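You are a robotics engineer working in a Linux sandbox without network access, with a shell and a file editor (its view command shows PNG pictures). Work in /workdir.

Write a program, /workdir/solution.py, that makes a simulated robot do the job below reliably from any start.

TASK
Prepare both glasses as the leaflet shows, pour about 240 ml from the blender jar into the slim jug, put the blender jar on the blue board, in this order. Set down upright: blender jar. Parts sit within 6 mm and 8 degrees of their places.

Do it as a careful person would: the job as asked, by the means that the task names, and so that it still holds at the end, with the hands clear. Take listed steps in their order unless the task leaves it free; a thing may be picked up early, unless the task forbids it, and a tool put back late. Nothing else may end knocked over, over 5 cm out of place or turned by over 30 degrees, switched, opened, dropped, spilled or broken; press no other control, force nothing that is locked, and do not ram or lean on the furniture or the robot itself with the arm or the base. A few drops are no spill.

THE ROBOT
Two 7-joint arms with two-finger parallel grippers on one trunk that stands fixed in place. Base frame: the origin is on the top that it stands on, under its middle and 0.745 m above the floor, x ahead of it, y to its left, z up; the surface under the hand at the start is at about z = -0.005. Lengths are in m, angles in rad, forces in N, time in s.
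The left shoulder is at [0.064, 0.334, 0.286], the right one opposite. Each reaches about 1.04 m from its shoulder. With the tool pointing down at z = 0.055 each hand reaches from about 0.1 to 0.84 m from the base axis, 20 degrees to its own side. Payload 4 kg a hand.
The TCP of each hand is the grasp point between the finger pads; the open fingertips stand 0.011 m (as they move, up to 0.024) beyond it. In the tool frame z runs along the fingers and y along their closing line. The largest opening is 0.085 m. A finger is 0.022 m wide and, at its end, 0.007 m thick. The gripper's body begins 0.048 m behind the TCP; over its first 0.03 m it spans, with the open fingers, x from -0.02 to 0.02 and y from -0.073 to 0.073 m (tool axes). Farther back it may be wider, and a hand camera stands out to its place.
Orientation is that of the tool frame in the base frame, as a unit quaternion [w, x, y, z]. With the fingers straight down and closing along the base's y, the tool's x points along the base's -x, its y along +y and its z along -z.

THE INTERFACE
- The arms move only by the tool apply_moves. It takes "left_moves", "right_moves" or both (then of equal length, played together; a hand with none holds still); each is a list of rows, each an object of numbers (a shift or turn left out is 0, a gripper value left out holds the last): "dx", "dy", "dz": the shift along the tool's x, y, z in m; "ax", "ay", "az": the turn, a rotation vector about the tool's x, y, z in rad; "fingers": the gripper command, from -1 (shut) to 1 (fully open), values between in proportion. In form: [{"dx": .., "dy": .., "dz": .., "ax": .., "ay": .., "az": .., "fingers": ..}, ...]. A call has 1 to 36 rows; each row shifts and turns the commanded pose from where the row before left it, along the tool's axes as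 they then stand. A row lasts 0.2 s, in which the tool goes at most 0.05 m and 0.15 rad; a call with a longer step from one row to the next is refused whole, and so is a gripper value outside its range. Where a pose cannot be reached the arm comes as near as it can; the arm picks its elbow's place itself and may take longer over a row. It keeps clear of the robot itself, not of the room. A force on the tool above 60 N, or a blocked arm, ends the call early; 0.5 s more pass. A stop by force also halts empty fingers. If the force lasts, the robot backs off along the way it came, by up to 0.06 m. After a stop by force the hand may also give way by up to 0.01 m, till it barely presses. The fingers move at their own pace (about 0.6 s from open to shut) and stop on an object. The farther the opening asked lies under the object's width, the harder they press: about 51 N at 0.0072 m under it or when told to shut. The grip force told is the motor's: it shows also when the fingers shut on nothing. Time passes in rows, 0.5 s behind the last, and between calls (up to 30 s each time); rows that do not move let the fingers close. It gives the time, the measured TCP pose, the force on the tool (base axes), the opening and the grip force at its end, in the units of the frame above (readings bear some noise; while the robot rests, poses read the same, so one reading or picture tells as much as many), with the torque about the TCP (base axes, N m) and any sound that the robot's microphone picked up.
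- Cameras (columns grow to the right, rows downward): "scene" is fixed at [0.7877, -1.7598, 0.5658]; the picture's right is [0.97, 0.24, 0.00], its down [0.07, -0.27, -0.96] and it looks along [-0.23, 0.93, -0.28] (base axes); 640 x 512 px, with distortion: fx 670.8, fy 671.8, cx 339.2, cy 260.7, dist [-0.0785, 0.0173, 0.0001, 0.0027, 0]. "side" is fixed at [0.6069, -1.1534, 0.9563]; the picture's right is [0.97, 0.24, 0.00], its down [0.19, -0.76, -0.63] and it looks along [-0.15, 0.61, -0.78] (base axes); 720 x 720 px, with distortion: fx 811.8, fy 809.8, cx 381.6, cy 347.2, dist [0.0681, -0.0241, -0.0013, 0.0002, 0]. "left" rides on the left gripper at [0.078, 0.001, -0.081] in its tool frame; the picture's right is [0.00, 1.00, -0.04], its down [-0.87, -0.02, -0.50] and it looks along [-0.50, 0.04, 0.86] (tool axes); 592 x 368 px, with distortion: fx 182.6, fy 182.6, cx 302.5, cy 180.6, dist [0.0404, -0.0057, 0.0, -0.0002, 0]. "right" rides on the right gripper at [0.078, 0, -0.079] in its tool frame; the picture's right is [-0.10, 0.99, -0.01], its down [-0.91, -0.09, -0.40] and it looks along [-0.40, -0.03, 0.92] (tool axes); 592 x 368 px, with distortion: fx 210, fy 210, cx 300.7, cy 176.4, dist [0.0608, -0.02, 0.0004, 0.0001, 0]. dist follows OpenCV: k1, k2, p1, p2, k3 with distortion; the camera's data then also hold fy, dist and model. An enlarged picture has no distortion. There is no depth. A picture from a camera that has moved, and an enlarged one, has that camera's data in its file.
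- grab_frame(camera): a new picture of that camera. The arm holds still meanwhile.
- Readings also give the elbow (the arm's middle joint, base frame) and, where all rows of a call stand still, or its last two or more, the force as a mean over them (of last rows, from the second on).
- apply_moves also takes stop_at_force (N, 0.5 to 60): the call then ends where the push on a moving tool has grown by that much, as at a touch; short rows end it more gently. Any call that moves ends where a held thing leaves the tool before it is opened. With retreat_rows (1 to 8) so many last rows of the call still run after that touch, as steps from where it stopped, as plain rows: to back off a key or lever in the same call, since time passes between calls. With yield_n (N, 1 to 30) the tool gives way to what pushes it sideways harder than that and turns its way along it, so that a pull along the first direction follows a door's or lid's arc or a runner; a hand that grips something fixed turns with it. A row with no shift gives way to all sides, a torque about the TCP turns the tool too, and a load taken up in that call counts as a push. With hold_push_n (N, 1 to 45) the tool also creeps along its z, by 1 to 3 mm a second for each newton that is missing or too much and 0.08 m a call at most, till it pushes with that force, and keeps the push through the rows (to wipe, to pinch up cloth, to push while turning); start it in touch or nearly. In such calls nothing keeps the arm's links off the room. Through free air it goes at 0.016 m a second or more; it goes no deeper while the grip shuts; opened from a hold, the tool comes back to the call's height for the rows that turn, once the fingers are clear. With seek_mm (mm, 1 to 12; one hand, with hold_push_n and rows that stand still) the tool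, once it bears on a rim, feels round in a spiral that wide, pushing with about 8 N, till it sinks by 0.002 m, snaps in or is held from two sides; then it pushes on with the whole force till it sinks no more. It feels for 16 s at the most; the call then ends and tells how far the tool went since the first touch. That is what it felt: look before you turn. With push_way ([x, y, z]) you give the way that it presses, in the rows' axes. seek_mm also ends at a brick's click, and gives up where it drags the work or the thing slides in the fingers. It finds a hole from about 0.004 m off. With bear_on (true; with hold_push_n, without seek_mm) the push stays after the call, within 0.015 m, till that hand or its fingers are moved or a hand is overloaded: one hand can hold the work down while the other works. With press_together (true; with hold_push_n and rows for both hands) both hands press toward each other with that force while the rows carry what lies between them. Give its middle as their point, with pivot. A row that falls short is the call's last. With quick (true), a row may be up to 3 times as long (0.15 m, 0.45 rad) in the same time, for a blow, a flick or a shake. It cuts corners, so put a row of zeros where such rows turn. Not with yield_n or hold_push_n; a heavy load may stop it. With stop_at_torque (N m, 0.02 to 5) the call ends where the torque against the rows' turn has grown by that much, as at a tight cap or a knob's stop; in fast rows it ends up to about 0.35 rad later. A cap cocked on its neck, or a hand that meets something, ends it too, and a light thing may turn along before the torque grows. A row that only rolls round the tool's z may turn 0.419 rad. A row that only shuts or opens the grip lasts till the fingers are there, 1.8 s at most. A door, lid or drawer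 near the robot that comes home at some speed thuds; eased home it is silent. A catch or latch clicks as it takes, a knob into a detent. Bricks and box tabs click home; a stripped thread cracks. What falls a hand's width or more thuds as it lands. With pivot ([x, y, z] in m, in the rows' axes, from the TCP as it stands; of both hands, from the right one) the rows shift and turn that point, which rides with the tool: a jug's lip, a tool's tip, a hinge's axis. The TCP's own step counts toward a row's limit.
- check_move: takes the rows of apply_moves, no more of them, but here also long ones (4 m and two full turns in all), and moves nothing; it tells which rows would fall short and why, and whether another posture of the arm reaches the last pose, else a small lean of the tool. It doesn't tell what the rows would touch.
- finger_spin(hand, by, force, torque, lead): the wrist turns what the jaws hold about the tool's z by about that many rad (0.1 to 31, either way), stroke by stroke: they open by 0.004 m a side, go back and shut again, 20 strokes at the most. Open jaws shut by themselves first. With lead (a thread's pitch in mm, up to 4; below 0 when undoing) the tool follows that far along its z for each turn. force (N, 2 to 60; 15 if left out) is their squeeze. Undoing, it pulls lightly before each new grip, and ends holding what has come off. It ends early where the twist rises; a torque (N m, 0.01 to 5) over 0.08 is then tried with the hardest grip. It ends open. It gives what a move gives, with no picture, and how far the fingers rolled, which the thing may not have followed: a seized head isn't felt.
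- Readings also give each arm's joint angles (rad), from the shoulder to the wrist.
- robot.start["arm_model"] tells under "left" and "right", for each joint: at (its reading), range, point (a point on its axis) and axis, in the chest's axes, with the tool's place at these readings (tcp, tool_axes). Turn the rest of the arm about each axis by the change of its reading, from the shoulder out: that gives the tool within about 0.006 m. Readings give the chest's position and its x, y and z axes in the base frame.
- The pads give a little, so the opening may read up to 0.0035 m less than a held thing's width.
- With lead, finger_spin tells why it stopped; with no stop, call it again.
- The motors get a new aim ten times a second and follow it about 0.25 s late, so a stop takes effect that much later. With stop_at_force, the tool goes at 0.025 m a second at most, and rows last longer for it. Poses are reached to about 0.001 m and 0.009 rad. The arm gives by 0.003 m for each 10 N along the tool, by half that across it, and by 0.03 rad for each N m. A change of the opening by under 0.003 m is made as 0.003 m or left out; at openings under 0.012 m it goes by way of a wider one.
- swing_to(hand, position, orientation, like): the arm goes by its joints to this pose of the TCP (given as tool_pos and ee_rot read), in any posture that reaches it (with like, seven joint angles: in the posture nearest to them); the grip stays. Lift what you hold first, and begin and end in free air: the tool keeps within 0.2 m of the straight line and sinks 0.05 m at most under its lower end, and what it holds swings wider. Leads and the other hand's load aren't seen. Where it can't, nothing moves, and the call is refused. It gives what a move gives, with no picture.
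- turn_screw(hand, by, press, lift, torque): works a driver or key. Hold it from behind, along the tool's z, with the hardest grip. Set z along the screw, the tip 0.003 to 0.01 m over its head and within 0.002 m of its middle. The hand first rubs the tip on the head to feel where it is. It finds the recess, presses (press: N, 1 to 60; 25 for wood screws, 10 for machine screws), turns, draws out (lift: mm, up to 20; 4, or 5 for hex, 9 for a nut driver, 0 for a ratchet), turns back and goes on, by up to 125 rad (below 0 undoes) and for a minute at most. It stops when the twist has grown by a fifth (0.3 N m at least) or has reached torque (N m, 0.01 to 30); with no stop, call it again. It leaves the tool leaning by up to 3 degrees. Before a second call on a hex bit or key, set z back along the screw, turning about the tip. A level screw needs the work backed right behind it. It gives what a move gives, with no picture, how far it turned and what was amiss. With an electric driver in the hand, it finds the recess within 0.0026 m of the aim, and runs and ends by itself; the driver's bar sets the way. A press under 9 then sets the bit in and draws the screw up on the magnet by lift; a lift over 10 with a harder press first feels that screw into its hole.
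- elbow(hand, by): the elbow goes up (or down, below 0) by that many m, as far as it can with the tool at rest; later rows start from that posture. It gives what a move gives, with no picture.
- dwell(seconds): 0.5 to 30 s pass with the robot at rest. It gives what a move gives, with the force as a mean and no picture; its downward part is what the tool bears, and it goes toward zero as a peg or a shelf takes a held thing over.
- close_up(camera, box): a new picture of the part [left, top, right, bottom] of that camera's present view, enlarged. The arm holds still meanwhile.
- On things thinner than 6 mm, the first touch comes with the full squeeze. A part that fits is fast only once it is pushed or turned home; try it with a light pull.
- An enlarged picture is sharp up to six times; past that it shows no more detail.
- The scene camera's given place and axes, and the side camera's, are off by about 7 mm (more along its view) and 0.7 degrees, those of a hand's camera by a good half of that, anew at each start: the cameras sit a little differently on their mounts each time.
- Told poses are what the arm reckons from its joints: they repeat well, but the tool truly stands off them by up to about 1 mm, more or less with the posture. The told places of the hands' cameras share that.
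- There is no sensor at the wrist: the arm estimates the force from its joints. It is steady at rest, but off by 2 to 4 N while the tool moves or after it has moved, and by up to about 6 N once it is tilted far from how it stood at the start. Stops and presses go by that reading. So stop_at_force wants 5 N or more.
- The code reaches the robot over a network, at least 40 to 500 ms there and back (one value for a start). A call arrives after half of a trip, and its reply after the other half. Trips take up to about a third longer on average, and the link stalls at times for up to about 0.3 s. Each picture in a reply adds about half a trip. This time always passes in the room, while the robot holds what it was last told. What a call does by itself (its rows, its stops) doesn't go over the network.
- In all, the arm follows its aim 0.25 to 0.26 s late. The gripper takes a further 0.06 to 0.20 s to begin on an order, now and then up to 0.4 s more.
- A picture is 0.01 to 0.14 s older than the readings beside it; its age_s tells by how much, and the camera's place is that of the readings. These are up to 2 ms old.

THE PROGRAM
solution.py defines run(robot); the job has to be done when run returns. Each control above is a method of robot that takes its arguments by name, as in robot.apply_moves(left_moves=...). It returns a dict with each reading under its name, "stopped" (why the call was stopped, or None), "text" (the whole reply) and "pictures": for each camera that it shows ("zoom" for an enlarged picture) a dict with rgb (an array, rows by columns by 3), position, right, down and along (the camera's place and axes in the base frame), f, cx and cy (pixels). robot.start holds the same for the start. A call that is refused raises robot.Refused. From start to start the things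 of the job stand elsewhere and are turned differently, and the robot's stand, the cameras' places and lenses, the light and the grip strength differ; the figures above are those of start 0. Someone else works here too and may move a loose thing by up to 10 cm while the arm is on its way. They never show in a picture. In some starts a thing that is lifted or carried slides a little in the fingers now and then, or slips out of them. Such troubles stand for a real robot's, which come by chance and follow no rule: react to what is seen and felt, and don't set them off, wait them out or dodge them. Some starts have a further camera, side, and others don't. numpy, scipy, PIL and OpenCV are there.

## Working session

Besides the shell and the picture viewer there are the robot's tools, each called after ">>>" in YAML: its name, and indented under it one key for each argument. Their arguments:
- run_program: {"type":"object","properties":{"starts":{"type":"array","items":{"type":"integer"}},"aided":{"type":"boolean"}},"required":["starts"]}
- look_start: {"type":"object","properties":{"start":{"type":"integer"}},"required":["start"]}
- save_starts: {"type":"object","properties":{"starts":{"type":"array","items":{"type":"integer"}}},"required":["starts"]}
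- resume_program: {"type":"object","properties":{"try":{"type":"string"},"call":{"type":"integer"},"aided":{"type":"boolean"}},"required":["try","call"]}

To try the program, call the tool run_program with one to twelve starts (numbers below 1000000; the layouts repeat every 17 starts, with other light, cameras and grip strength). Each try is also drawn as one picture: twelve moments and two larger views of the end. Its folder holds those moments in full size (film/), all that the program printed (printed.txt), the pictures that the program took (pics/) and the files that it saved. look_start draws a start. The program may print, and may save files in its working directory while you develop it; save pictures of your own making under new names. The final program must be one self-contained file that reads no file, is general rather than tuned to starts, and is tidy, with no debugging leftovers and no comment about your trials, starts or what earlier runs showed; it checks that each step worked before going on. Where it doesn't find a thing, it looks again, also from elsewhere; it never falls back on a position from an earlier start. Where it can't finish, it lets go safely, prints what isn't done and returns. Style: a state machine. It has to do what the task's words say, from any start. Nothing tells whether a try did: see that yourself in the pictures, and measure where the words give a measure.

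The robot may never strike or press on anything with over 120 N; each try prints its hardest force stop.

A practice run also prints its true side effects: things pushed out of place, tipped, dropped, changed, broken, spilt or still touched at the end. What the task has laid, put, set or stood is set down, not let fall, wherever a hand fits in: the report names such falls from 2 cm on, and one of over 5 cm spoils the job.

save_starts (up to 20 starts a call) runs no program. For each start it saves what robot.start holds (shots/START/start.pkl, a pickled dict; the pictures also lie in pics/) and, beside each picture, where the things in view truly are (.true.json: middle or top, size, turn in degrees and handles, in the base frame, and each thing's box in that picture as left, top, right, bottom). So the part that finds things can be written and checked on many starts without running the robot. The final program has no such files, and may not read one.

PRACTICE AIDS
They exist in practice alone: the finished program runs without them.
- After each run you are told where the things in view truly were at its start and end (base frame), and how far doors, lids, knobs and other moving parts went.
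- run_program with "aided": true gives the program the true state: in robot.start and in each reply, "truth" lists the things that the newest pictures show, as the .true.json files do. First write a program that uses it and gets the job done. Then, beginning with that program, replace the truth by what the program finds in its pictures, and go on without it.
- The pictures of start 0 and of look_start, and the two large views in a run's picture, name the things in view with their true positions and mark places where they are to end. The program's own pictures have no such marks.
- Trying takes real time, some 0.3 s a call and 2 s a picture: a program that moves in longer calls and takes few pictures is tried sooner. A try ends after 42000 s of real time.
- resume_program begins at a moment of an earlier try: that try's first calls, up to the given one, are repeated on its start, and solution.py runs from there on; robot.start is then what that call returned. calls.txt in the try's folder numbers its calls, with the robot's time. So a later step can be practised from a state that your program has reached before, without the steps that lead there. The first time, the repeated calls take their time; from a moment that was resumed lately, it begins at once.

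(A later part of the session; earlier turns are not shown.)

```bash
cd /workdir && ls -la src && wc -l src/*.py && cat build.sh brief.sh
```

```text
total 104
drwxr-xr-x  2 agent agent  4096 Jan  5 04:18 .
drwxr-xr-x 10 agent agent  4096 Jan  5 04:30 ..
-rw-r--r--  1 agent agent  2795 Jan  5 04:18 a_geom.py
-rw-r--r--  1 agent agent  7760 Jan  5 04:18 b_arm.py
-rw-r--r--  1 agent agent  8158 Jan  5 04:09 c_view.py
-rw-r--r--  1 agent agent  4273 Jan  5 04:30 d_shapes.py
-rw-r--r--  1 agent agent  4131 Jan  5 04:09 e_find.py
-rw-r--r--  1 agent agent  2613 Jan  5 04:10 f_juice.py
-rw-r--r--  1 agent agent  7490 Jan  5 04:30 g_plan.py
-rw-r--r--  1 agent agent  7015 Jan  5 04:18 h_bench.py
-rw-r--r--  1 agent agent 13397 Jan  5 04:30 i_job.py
-rw-r--r--  1 agent agent  8122 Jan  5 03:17 x_collect.py
-rw-r--r--  1 agent agent  2566 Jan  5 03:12 x_ice.py
-rw-r--r--  1 agent agent  5483 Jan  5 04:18 x_spy.py
-rw-r--r--  1 agent agent   143 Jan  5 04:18 y_dry.py
  107 src/a_geom.py
  157 src/b_arm.py
  152 src/c_view.py
   79 src/d_shapes.py
   81 src/e_find.py
   56 src/f_juice.py
  121 src/g_plan.py
  134 src/h_bench.py
  300 src/i_job.py
   94 src/x_collect.py
   38 src/x_ice.py
   75 src/x_spy.py
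    6 src/y_dry.py
 1400 total
#!/bin/sh
# build.sh [dev files...]
cd /workdir; cat src/[a-w]_*.py "$@" > solution.py; python -m py_compile solution.py
#!/bin/sh
for r in "$@"; do echo "== $r"; grep -E '^(!!|END|FIN|Not|Done|Trace|[a-z_]+: |[A-Za-z]+Error)' $r/printed.txt | cut -c1-170 | head -${N:-14}; done
```

View /workdir/tmp/b.png

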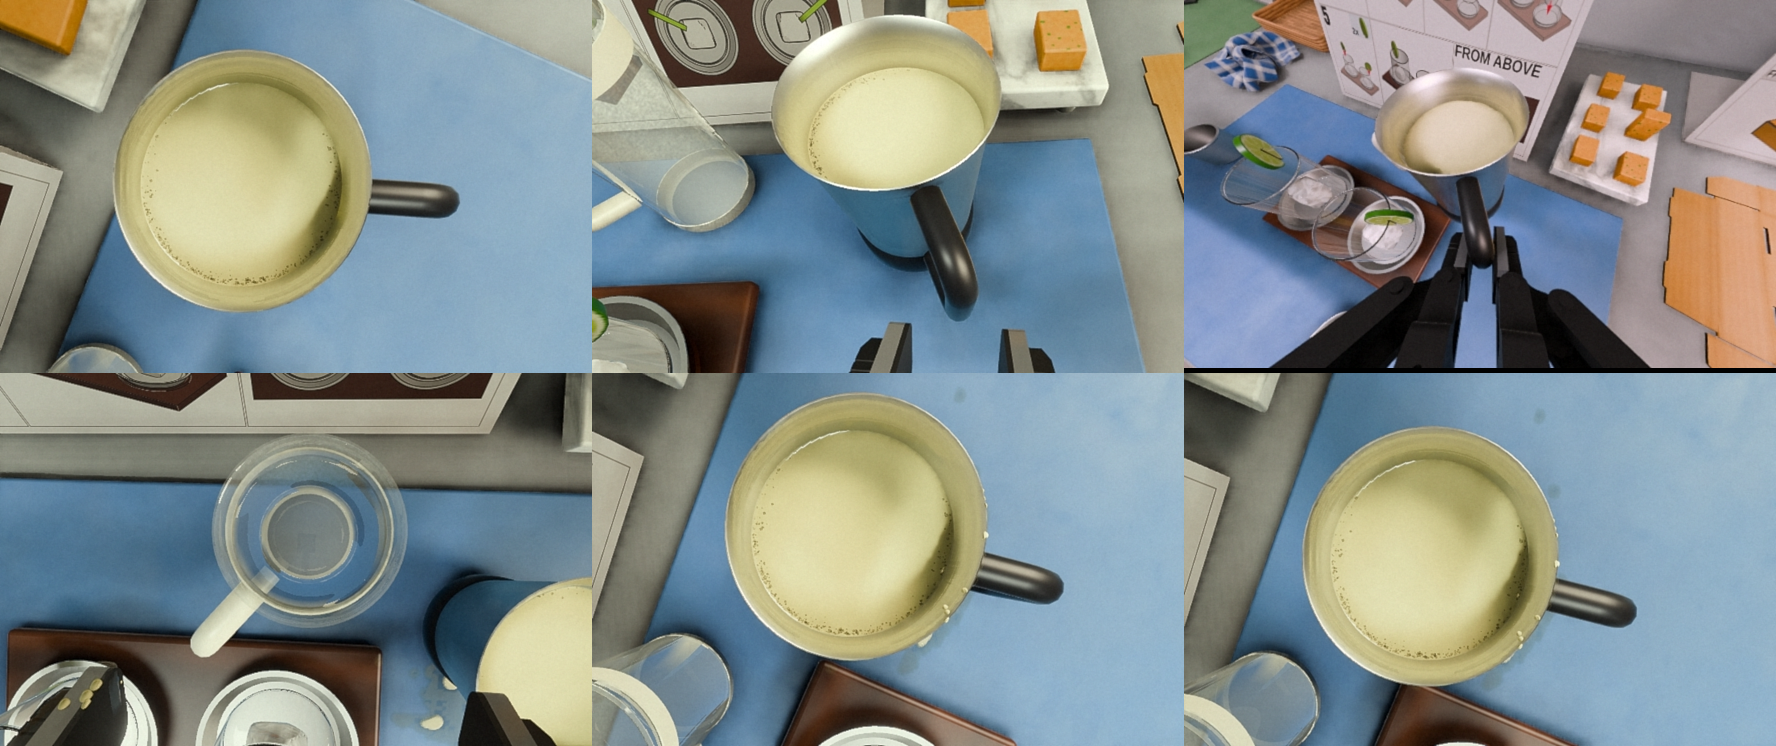

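```bash
cd /workdir && cat src/a_geom.py src/b_arm.py src/c_view.py
```

```text
"""Prepare two glasses as the leaflet shows, pour 240 ml into the slim jug, park the blender jar.

The right arm does the job and finds everything with its own camera. The work is a state
machine (class Job): each state does one step, checks it and names the state that follows.
Lengths are in m and angles in rad; heights of things are taken from the board's top.
"""
from collections import Counter, namedtuple
from copy import copy
from itertools import combinations, product

import cv2
import numpy as np
from scipy.optimize import brentq, least_squares
from scipy.spatial.transform import Rotation

rad = np.radians
UP = np.array([0.0, 0.0, 1.0])
FINGERS_DOWN = np.diag([-1.0, 1.0, -1.0])
Pose = namedtuple("Pose", "p R")
Match = namedtuple("Match", "pose score")
STILL = Pose(np.zeros(3), np.eye(3))


class Trouble(Exception):
    """A step did not go as it should."""


# ---------------------------------------------------------------- geometry

def wrap(angle, period=2 * np.pi):
    return (angle + period / 2) % period - period / 2


def unit(v):
    return v / np.linalg.norm(v, axis=-1, keepdims=True)


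def toward(angle):
    """The level unit vector(s) with this bearing."""
    return np.stack([np.cos(angle), np.sin(angle), np.zeros_like(angle, float)], axis=-1)


def bearing(v):
    return np.arctan2(v[..., 1], v[..., 0])


def apart(a, b):
    """The distance seen from above."""
    return np.linalg.norm((a - b)[..., :2], axis=-1)


def at_height(p, z):
    return np.array([p[0], p[1], z])


def turn(vector):
    return Rotation.from_rotvec(vector).as_matrix()


def turn_vector(R):
    return Rotation.from_matrix(R).as_rotvec()


def yawed(angle):
    c, s = np.cos(angle), np.sin(angle)
    return np.array([[c, -s, 0], [s, c, 0], [0, 0, 1]])


def pitched(angle):
    return turn([0, angle, 0])


def shifted(pose, by):
    return Pose(pose.p + by, pose.R)


def backed(pose, by):
    """The pose drawn back along the fingers."""
    return shifted(pose, -by * pose.R[:, 2])


def chain(a, b):
    return Pose(a.p + a.R @ b.p, a.R @ b.R)


def inverse(a):
    return Pose(-a.R.T @ a.p, a.R.T)


def spun(pose, angle):
    """The pose turned about the vertical through it."""
    return Pose(pose.p, yawed(angle) @ pose.R)


def placed_at(pose, rows):
    """Rows that begin with x, y, z in the pose's frame, brought into the outer frame."""
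    rows = np.asarray(rows, float)
    return np.column_stack([pose.p + rows[:, :3] @ pose.R.T, rows[:, 3:]])


def lean_and_heading(R):
    """Split a tool orientation into a lean (a level rotation vector) and a turn about the vertical."""
    axis = np.cross(-UP, R[:, 2])
    lean = axis * np.arctan2(np.linalg.norm(axis), -R[2, 2]) / max(np.linalg.norm(axis), 1e-9)
    return lean, bearing(-(turn(-lean) @ R)[:, 0])


# ---------------------------------------------------------------- the arm

WIDEST = 0.085


def fingertip(width):
    """How far the fingertips stand beyond the TCP at this opening."""
    return np.sqrt(0.0575 ** 2 - (width / 2 - 0.0057) ** 2) - 0.033


def hand_balls(width):
    """Balls (x, y, z, radius) in the tool frame that cover the fingers, gripper, camera and wrist."""
    end, half = fingertip(width), width / 2
    balls = [(0, 0, -0.1, 0.04), (0, 0, -0.13, 0.042), (0.085, 0, -0.092, 0.022), (0.055, 0, -0.11, 0.015),
             (-0.045, 0, -0.105, 0.025), (0.055, 0.025, -0.155, 0.028), (0.055, -0.025, -0.155, 0.028)]
    balls += [(0, 0, -z, 0.05) for z in (0.17, 0.22, 0.27, 0.31)]
    for side in (-1, 1):
        balls += [(x, side * (half + 0.0065), end - z, 0.0065) for x in (-0.005, 0.005) for z in (0.005, 0.017, 0.03)]
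        balls += [(0, side * (half + 0.016), end - 0.052, 0.018), (0, side * (half / 2 + 0.038), -0.052, 0.018),
                  (0, side * 0.056, -0.078, 0.019)]
    return np.array(balls)


class Arm:
    """The right arm: absolute poses on top of the robot's relative rows."""

    def __init__(self, robot):
        self.robot = robot
        model = robot.start["arm_model"]["right"]
        joints = np.array(model["point"])
        self.shoulder = np.array([*joints[0, :2], joints[1, 2]]) + robot.start["chest position"]
        self.upper = np.linalg.norm(joints[3] - joints[1])
        self.fore = np.linalg.norm(joints[5] - joints[3])
        self.hand = np.linalg.norm(model["tcp"] - joints[5])
        self.read(robot.start)
        self.aim = self.pose

    def read(self, reply):
        w, x, y, z = reply["right_ee_rot"]
        self.pose = Pose(np.array(reply["right_tool_pos"]), Rotation.from_quat([x, y, z, w]).as_matrix())
        self.width = reply["right_gripper_width"]
        self.squeeze = reply["right_grip_force"]
        self.force = np.array(reply["right_ft_force"])
        self.elbow = np.array(reply["right_elbow"])

    def wrist(self, pose):
        return pose.p - self.hand * pose.R[:, 2] - self.shoulder

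    def ease(self, poses):
        """How far (in rad, roughly) the joints stay from their ends with the elbow up; below 0: out of reach."""
        def angle(a, b):
            return np.arccos(np.clip(np.sum(a * b, 1), -1, 1))

        wrist, R = np.array([self.wrist(pose) for pose in poses]), np.array([pose.R for pose in poses])
        span = np.linalg.norm(wrist, axis=1, keepdims=True)
        bend = (span ** 2 - self.upper ** 2 - self.fore ** 2) / (2 * self.upper * self.fore)
        if np.abs(bend).max() >= 1:
            return 0.7 - np.abs(bend).max()
        elbow = np.arccos(bend)
        hinge = unit(np.cross(UP, wrist))
        dip = np.arctan2(self.upper * np.sin(elbow), self.fore + self.upper * bend)
        forearm = (np.cos(dip) * wrist + np.sin(dip) * np.cross(hinge, wrist)) / span
        knuckle = unit(np.cross(forearm, R[:, :, 2]))
        nod, twist, roll = angle(forearm, R[:, :, 2]), angle(hinge, knuckle), angle(knuckle, -R[:, :, 1])
        return min(map(np.min, (elbow - 0.3, 2.45 - elbow, nod - 0.25, 1.96 - nod, 1.6 - twist, 2.85 - roll,
                                5 * (np.hypot(wrist[:, 0], wrist[:, 1]) - 0.17))))

    def home_heading(self, p):
        """The heading at this place that has the last joint in the middle of its range."""
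        return bearing(p - self.shoulder) + np.pi

    def way(self, start, goal, step=0.04, swing=0.14):
        """Poses from start to goal, turning the way round that the last joint allows."""
        ends = []
        for pose in (start, goal):
            lean, heading = lean_and_heading(pose.R)
            home = bearing(self.wrist(pose)) + np.pi
            ends.append((lean, home + wrap(heading - home)))
        (lean0, heading0), (lean1, heading1) = ends
        if abs(wrap(heading1 - heading0)) < 0.3 and apart(start.p, goal.p) < 0.08:
            heading1 = heading0 + wrap(heading1 - heading0)
        angle = abs(heading1 - heading0) + np.linalg.norm(lean1 - lean0)
        count = int(np.ceil(max(np.linalg.norm(goal.p - start.p) / step, angle / swing, 1)))
        return [Pose(start.p + t * (goal.p - start.p),
                     turn(lean0 + t * (lean1 - lean0)) @ yawed(heading0 + t * (heading1 - heading0)) @ FINGERS_DOWN)
                for t in np.arange(1, count + 1) / count]

    def follow(self, poses, width=None, rest=0, **options):
        """One row for each pose. Returns why the robot stopped early, or None."""
        poses = list(poses) + [poses[-1]] * rest
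        for first in range(0, len(poses), 36):
            part = [self.aim] + poses[first:first + 36]
            rows = []
            for before, after in zip(part, part[1:]):
                step = chain(inverse(before), after)
                rows.append(dict(zip(("dx", "dy", "dz", "ax", "ay", "az"), map(float, [*step.p, *turn_vector(step.R)]))))
            if width is not None:
                rows[0]["fingers"] = float(np.clip(2 * width / WIDEST - 1, -1, 1))
            reply = self.robot.apply_moves(right_moves=rows, **options)
            self.read(reply)
            self.aim = part[-1]
            if reply["stopped"]:
                on_line = "row's line" in reply["stopped"]
                self.aim = self.nearest_on(part) if on_line else self.pose
                return reply["stopped"]
            miss = chain(inverse(self.aim), self.pose)
            if np.linalg.norm(miss.p) > 0.012 or np.linalg.norm(turn_vector(miss.R)) > 0.08:
                self.swing(self.pose)
                return "the arm fell short"
        return None

    def nearest_on(self, poses):
        """The pose on this path that is nearest to the measured one."""
        found = []
        for a, b in zip(poses, poses[1:]):
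            line = b.p - a.p
            t = np.clip((self.pose.p - a.p) @ line / max(line @ line, 1e-12), 0, 1)
            found.append(Pose(a.p + t * line, a.R @ turn(t * turn_vector(a.R.T @ b.R))))
        return min(found, key=lambda pose: np.linalg.norm(pose.p - self.pose.p))

    def move(self, *goals, width=None, rest=0, step=0.04, swing=0.14):
        """Go through free air by way of these poses."""
        poses = [self.aim]
        for goal in goals:
            poses += self.way(poses[-1], goal, step, swing)
        stopped = self.follow(poses[1:], width, rest)
        if stopped:
            raise Trouble(stopped)

    def feel(self, goal, force, step=0.005):
        """Creep toward the goal till something pushes back. Returns how far short of it that was."""
        stopped = self.follow(self.way(self.aim, goal, step), stop_at_force=force)
        if stopped and "as much as was asked" not in stopped:
            raise Trouble(stopped)
        return np.linalg.norm(goal.p - self.aim.p)

    def jaws(self, width):
        self.follow([self.aim], width)
        return self.width

    def raise_elbow(self):
        """Long turns let the elbow wander sideways; put it back on top."""
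        if abs((self.elbow - self.shoulder) @ unit(np.cross(UP, self.wrist(self.pose)))) > 0.08:
            self.swing(self.aim)
            self.follow([self.aim], rest=2)

    def swing(self, pose):
        """Go by the joints to this pose, with the elbow up."""
        x, y, z, w = map(float, Rotation.from_matrix(pose.R).as_quat())
        reach = float(bearing(self.wrist(pose)))
        roll = float(wrap(lean_and_heading(pose.R)[1] - reach - np.pi))
        reply = self.robot.swing_to(hand="right", position=[float(v) for v in pose.p], orientation=[w, x, y, z],
                                    like=[reach, 0.3, 0.0, 1.5, 0.0, 1.3, roll])
        self.read(reply)
        self.aim = self.pose if reply["stopped"] else pose



# ---------------------------------------------------------------- pictures

class View:
    """One picture with its camera. `hidden` are balls (x, y, z, radius) in the camera's frame that block it."""

    def __init__(self, picture, mount=STILL, hidden=()):
        self.rgb = np.ascontiguousarray(picture["rgb"], np.uint8)
        axes = np.column_stack([picture[axis] for axis in ("right", "down", "along")])
        self.told = Pose(np.array(picture["position"], float), axes)
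        self.pose = chain(self.told, mount)
        self.focal = np.array([picture["f"], picture.get("fy", picture["f"])], float)
        self.centre = np.array([picture["cx"], picture["cy"]], float)
        self.dist = np.array(picture.get("dist", np.zeros(5)), float)
        rows, columns = self.rgb.shape[:2]
        rays = self.rays(np.dstack(np.meshgrid(np.arange(2, columns, 4), np.arange(2, rows, 4))))
        clear = np.ones(rays.shape[:2], np.float32)
        for ball in hidden:
            distance = np.linalg.norm(ball[:3])
            clear[rays @ ball[:3] > np.sqrt(distance ** 2 - ball[3] ** 2)] = 0
        self.clear = cv2.resize(clear, (columns, rows))

    def rays(self, pixels):
        """Unit sight lines in the camera's frame."""
        flat = (np.reshape(pixels, (-1, 1, 2)) - self.centre) / self.focal
        flat = cv2.undistortPoints(flat, np.eye(3), self.dist)[:, 0]
        return unit(np.column_stack([flat, np.ones(len(flat))])).reshape(*np.shape(pixels)[:-1], 3)

    def project(self, points):
        local = (points - self.pose.p) @ self.pose.R
        depth = np.maximum(local[..., 2], np.hypot(local[..., 0], local[..., 1]) / 2)
        x, y = local[..., 0] / depth, local[..., 1] / depth
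        k1, k2, p1, p2 = self.dist[:4]
        r2 = x * x + y * y
        gain = 1 + r2 * (k1 + k2 * r2) + 2 * (p1 * y + p2 * x) + 9 * (r2 > 3)
        return np.stack([x * gain + p2 * r2, y * gain + p1 * r2], axis=-1) * self.focal + self.centre

    def sample(self, points, blur=0.0):
        """The colours at a grid of points, and whether each is in sight."""
        at = self.project(points).astype(np.float32)
        rgb = self.rgb.astype(np.float32)
        if blur > 0.5:
            rgb = cv2.GaussianBlur(rgb, (0, 0), blur)
        return (cv2.remap(rgb, at, None, cv2.INTER_LINEAR, borderMode=cv2.BORDER_REPLICATE),
                cv2.remap(self.clear, at, None, cv2.INTER_LINEAR))

    def greens(self):
        """The same view, white where it shows the green of a lime's peel and black elsewhere."""
        r, g, b = np.moveaxis(cv2.GaussianBlur(self.rgb.astype(np.float32), (0, 0), 0.7), 2, 0)
        green = np.clip(((g - b) / (g + 12) - 0.3) / 0.2, 0, 1) * np.clip((g / (r + 1) - 0.85) / 0.15, 0, 1)
        view = copy(self)
        view.rgb = np.dstack([255 * green] * 3)
        return view


def grid(frame, half, step):
    """Points on the frame's xy plane, to `half` either side of its origin; columns run along x."""
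    along = np.arange(-round(half / step), round(half / step) + 1) * step
    return frame.p + along[None, :, None] * frame.R[:, 0] + along[:, None, None] * frame.R[:, 1]


def camera_mount(views, board):
    """How the hand camera truly sits against its told place: the fit that makes sight lines to the same spots meet."""
    sift = cv2.SIFT_create(contrastThreshold=0.015, enable_precise_upscale=True)
    step = 0.0015
    plane = grid(board, 0.6, step)
    spots = []
    for view in views:
        rgb, clear = view.sample(plane)
        keys, looks = sift.detectAndCompute(rgb.astype(np.uint8), cv2.erode(np.uint8(clear > 0.99), np.ones((9, 9))))
        if len(keys) > 10:
            places = plane[0, 0] + cv2.KeyPoint_convert(keys) * step @ board.R.T[:2]
            spots.append((view, unit((places - view.pose.p) @ view.pose.R), looks))
    pairs = []
    for (a, rays_a, looks_a), (b, rays_b, looks_b) in combinations(spots, 2):
        same = [m for m, rival in cv2.BFMatcher().knnMatch(looks_a, looks_b, k=2) if m.distance < 0.8 * rival.distance]
        pairs.append((a.told, b.told, rays_a[[m.queryIdx for m in same]], rays_b[[m.trainIdx for m in same]]))

    def mount(x):
        return Pose(x[:3] * 0.003, turn(x[3:] * 0.006))

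    def misses(x):
        found = []
        for a, b, rays_a, rays_b in pairs:
            a, b = chain(a, mount(x)), chain(b, mount(x))
            normal_a, normal_b = np.cross(a.p - b.p, rays_a @ a.R.T), np.cross(a.p - b.p, rays_b @ b.R.T)
            found.append(np.sum(normal_a * (rays_b @ b.R.T), 1) / np.sqrt(np.sum(normal_a ** 2 + normal_b ** 2, 1)))
        return np.concatenate(found) / 0.0015

    x = np.zeros(6)
    for limit in (20, 3):
        good = np.abs(misses(x)) < limit
        x = least_squares(lambda x: np.r_[misses(x)[good], x / 2], x, loss="cauchy").x
    if good.sum() < 40:
        raise Trouble("too little is seen to check the hand camera's mount")
    return mount(x)


def edges(views, frame, half, step):
    """The edges that the views agree on, if they lie in the frame's xy plane.

    Each cell holds a vector at twice the angle of the edge's normal, whatever the contrast or its sign.
    """
    points = grid(frame, half, step)
    total, sight = np.zeros((*points.shape[:2], 2), np.float32), np.zeros(points.shape[:2], np.float32)
    for view in views:
        rgb, clear = view.sample(points, 0.5 * step * view.focal[0] / np.linalg.norm(frame.p - view.pose.p))
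        shade = cv2.GaussianBlur(np.log(rgb + 20), (0, 0), 0.6)
        gx, gy = cv2.Scharr(shade, -1, 1, 0) / 32, cv2.Scharr(shade, -1, 0, 1) / 32
        around = cv2.GaussianBlur((gx * gx + gy * gy).mean(2), (0, 0), 2.0)
        clear = cv2.erode(clear, np.ones((5, 5)))
        total += np.dstack([(gx * gx - gy * gy).mean(2), 2 * (gx * gy).mean(2)]) * (clear / (around + 1e-4))[..., None]
        sight += clear
    return total / np.maximum(sight, max(1, len(views) / 3))[..., None]


def stencil(lines, cells, step):
    """Polylines (complex x + iy) drawn the way `edges` would show them."""
    drawn = np.zeros((2 * cells + 1, 2 * cells + 1), complex)
    for line in lines:
        run = np.r_[0, np.cumsum(np.abs(np.diff(line)))]
        points = np.interp(np.arange(0, run[-1], step / 3), run, line) / step
        spots = np.round(points[1:] + cells * (1 + 1j))
        np.add.at(drawn, (spots.imag.astype(int), spots.real.astype(int)), -np.exp(2j * np.angle(np.diff(points))))
    return np.dstack([drawn.real, drawn.imag]).astype(np.float32)


def scan(shape, views, guess, reach, step, turns=(0.0,), count=1):
    """The poses near the guess, shifted and turned in its xy plane, where the shape's outlines fit best.

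    A shape maps the eye's place (in the thing's frame) to its outlines: {height: polylines}.
    """
    eye = (np.mean([view.pose.p for view in views], 0) - guess.p) @ guess.R
    cells = int(max(np.abs(line).max() for lines in shape(eye).values() for line in lines) / step * 1.15) + 2
    span = round(reach / step)
    fields = {z: edges(views, shifted(guess, z * guess.R[:, 2]), (cells + span) * step, step) for z in shape(eye)}
    scores = []
    for angle in turns:
        drawn = {z: stencil([line * np.exp(1j * angle) for line in lines], cells, step)
                 for z, lines in shape(eye @ yawed(angle)).items()}
        score = sum(cv2.matchTemplate(fields[z], drawn[z], cv2.TM_CCORR) for z in drawn)
        scores.append(cv2.GaussianBlur(score, (0, 0), 0.6) / sum(np.linalg.norm(d, axis=2).sum() for d in drawn.values()))
    scores, places = np.array(scores), grid(guess, span * step, step)
    found = []
    for _ in range(count):
        best, row, column = np.unravel_index(scores.argmax(), scores.shape)
        away, askew = np.linalg.norm(places - places[row, column], axis=2), wrap(np.array(turns) - turns[best])
        crest = np.maximum(scores[:, away < 4 * step] - 0.85 * scores.max(), 1e-12) * (np.abs(askew) < 0.3)[:, None]
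        place = np.average(places[away < 4 * step], 0, crest.sum(0))
        found.append(Match(Pose(place, guess.R @ yawed(turns[best] + np.average(askew, 0, crest.sum(1)))), scores.max()))
        scores[:, away < 0.03] = 0
    return found
```

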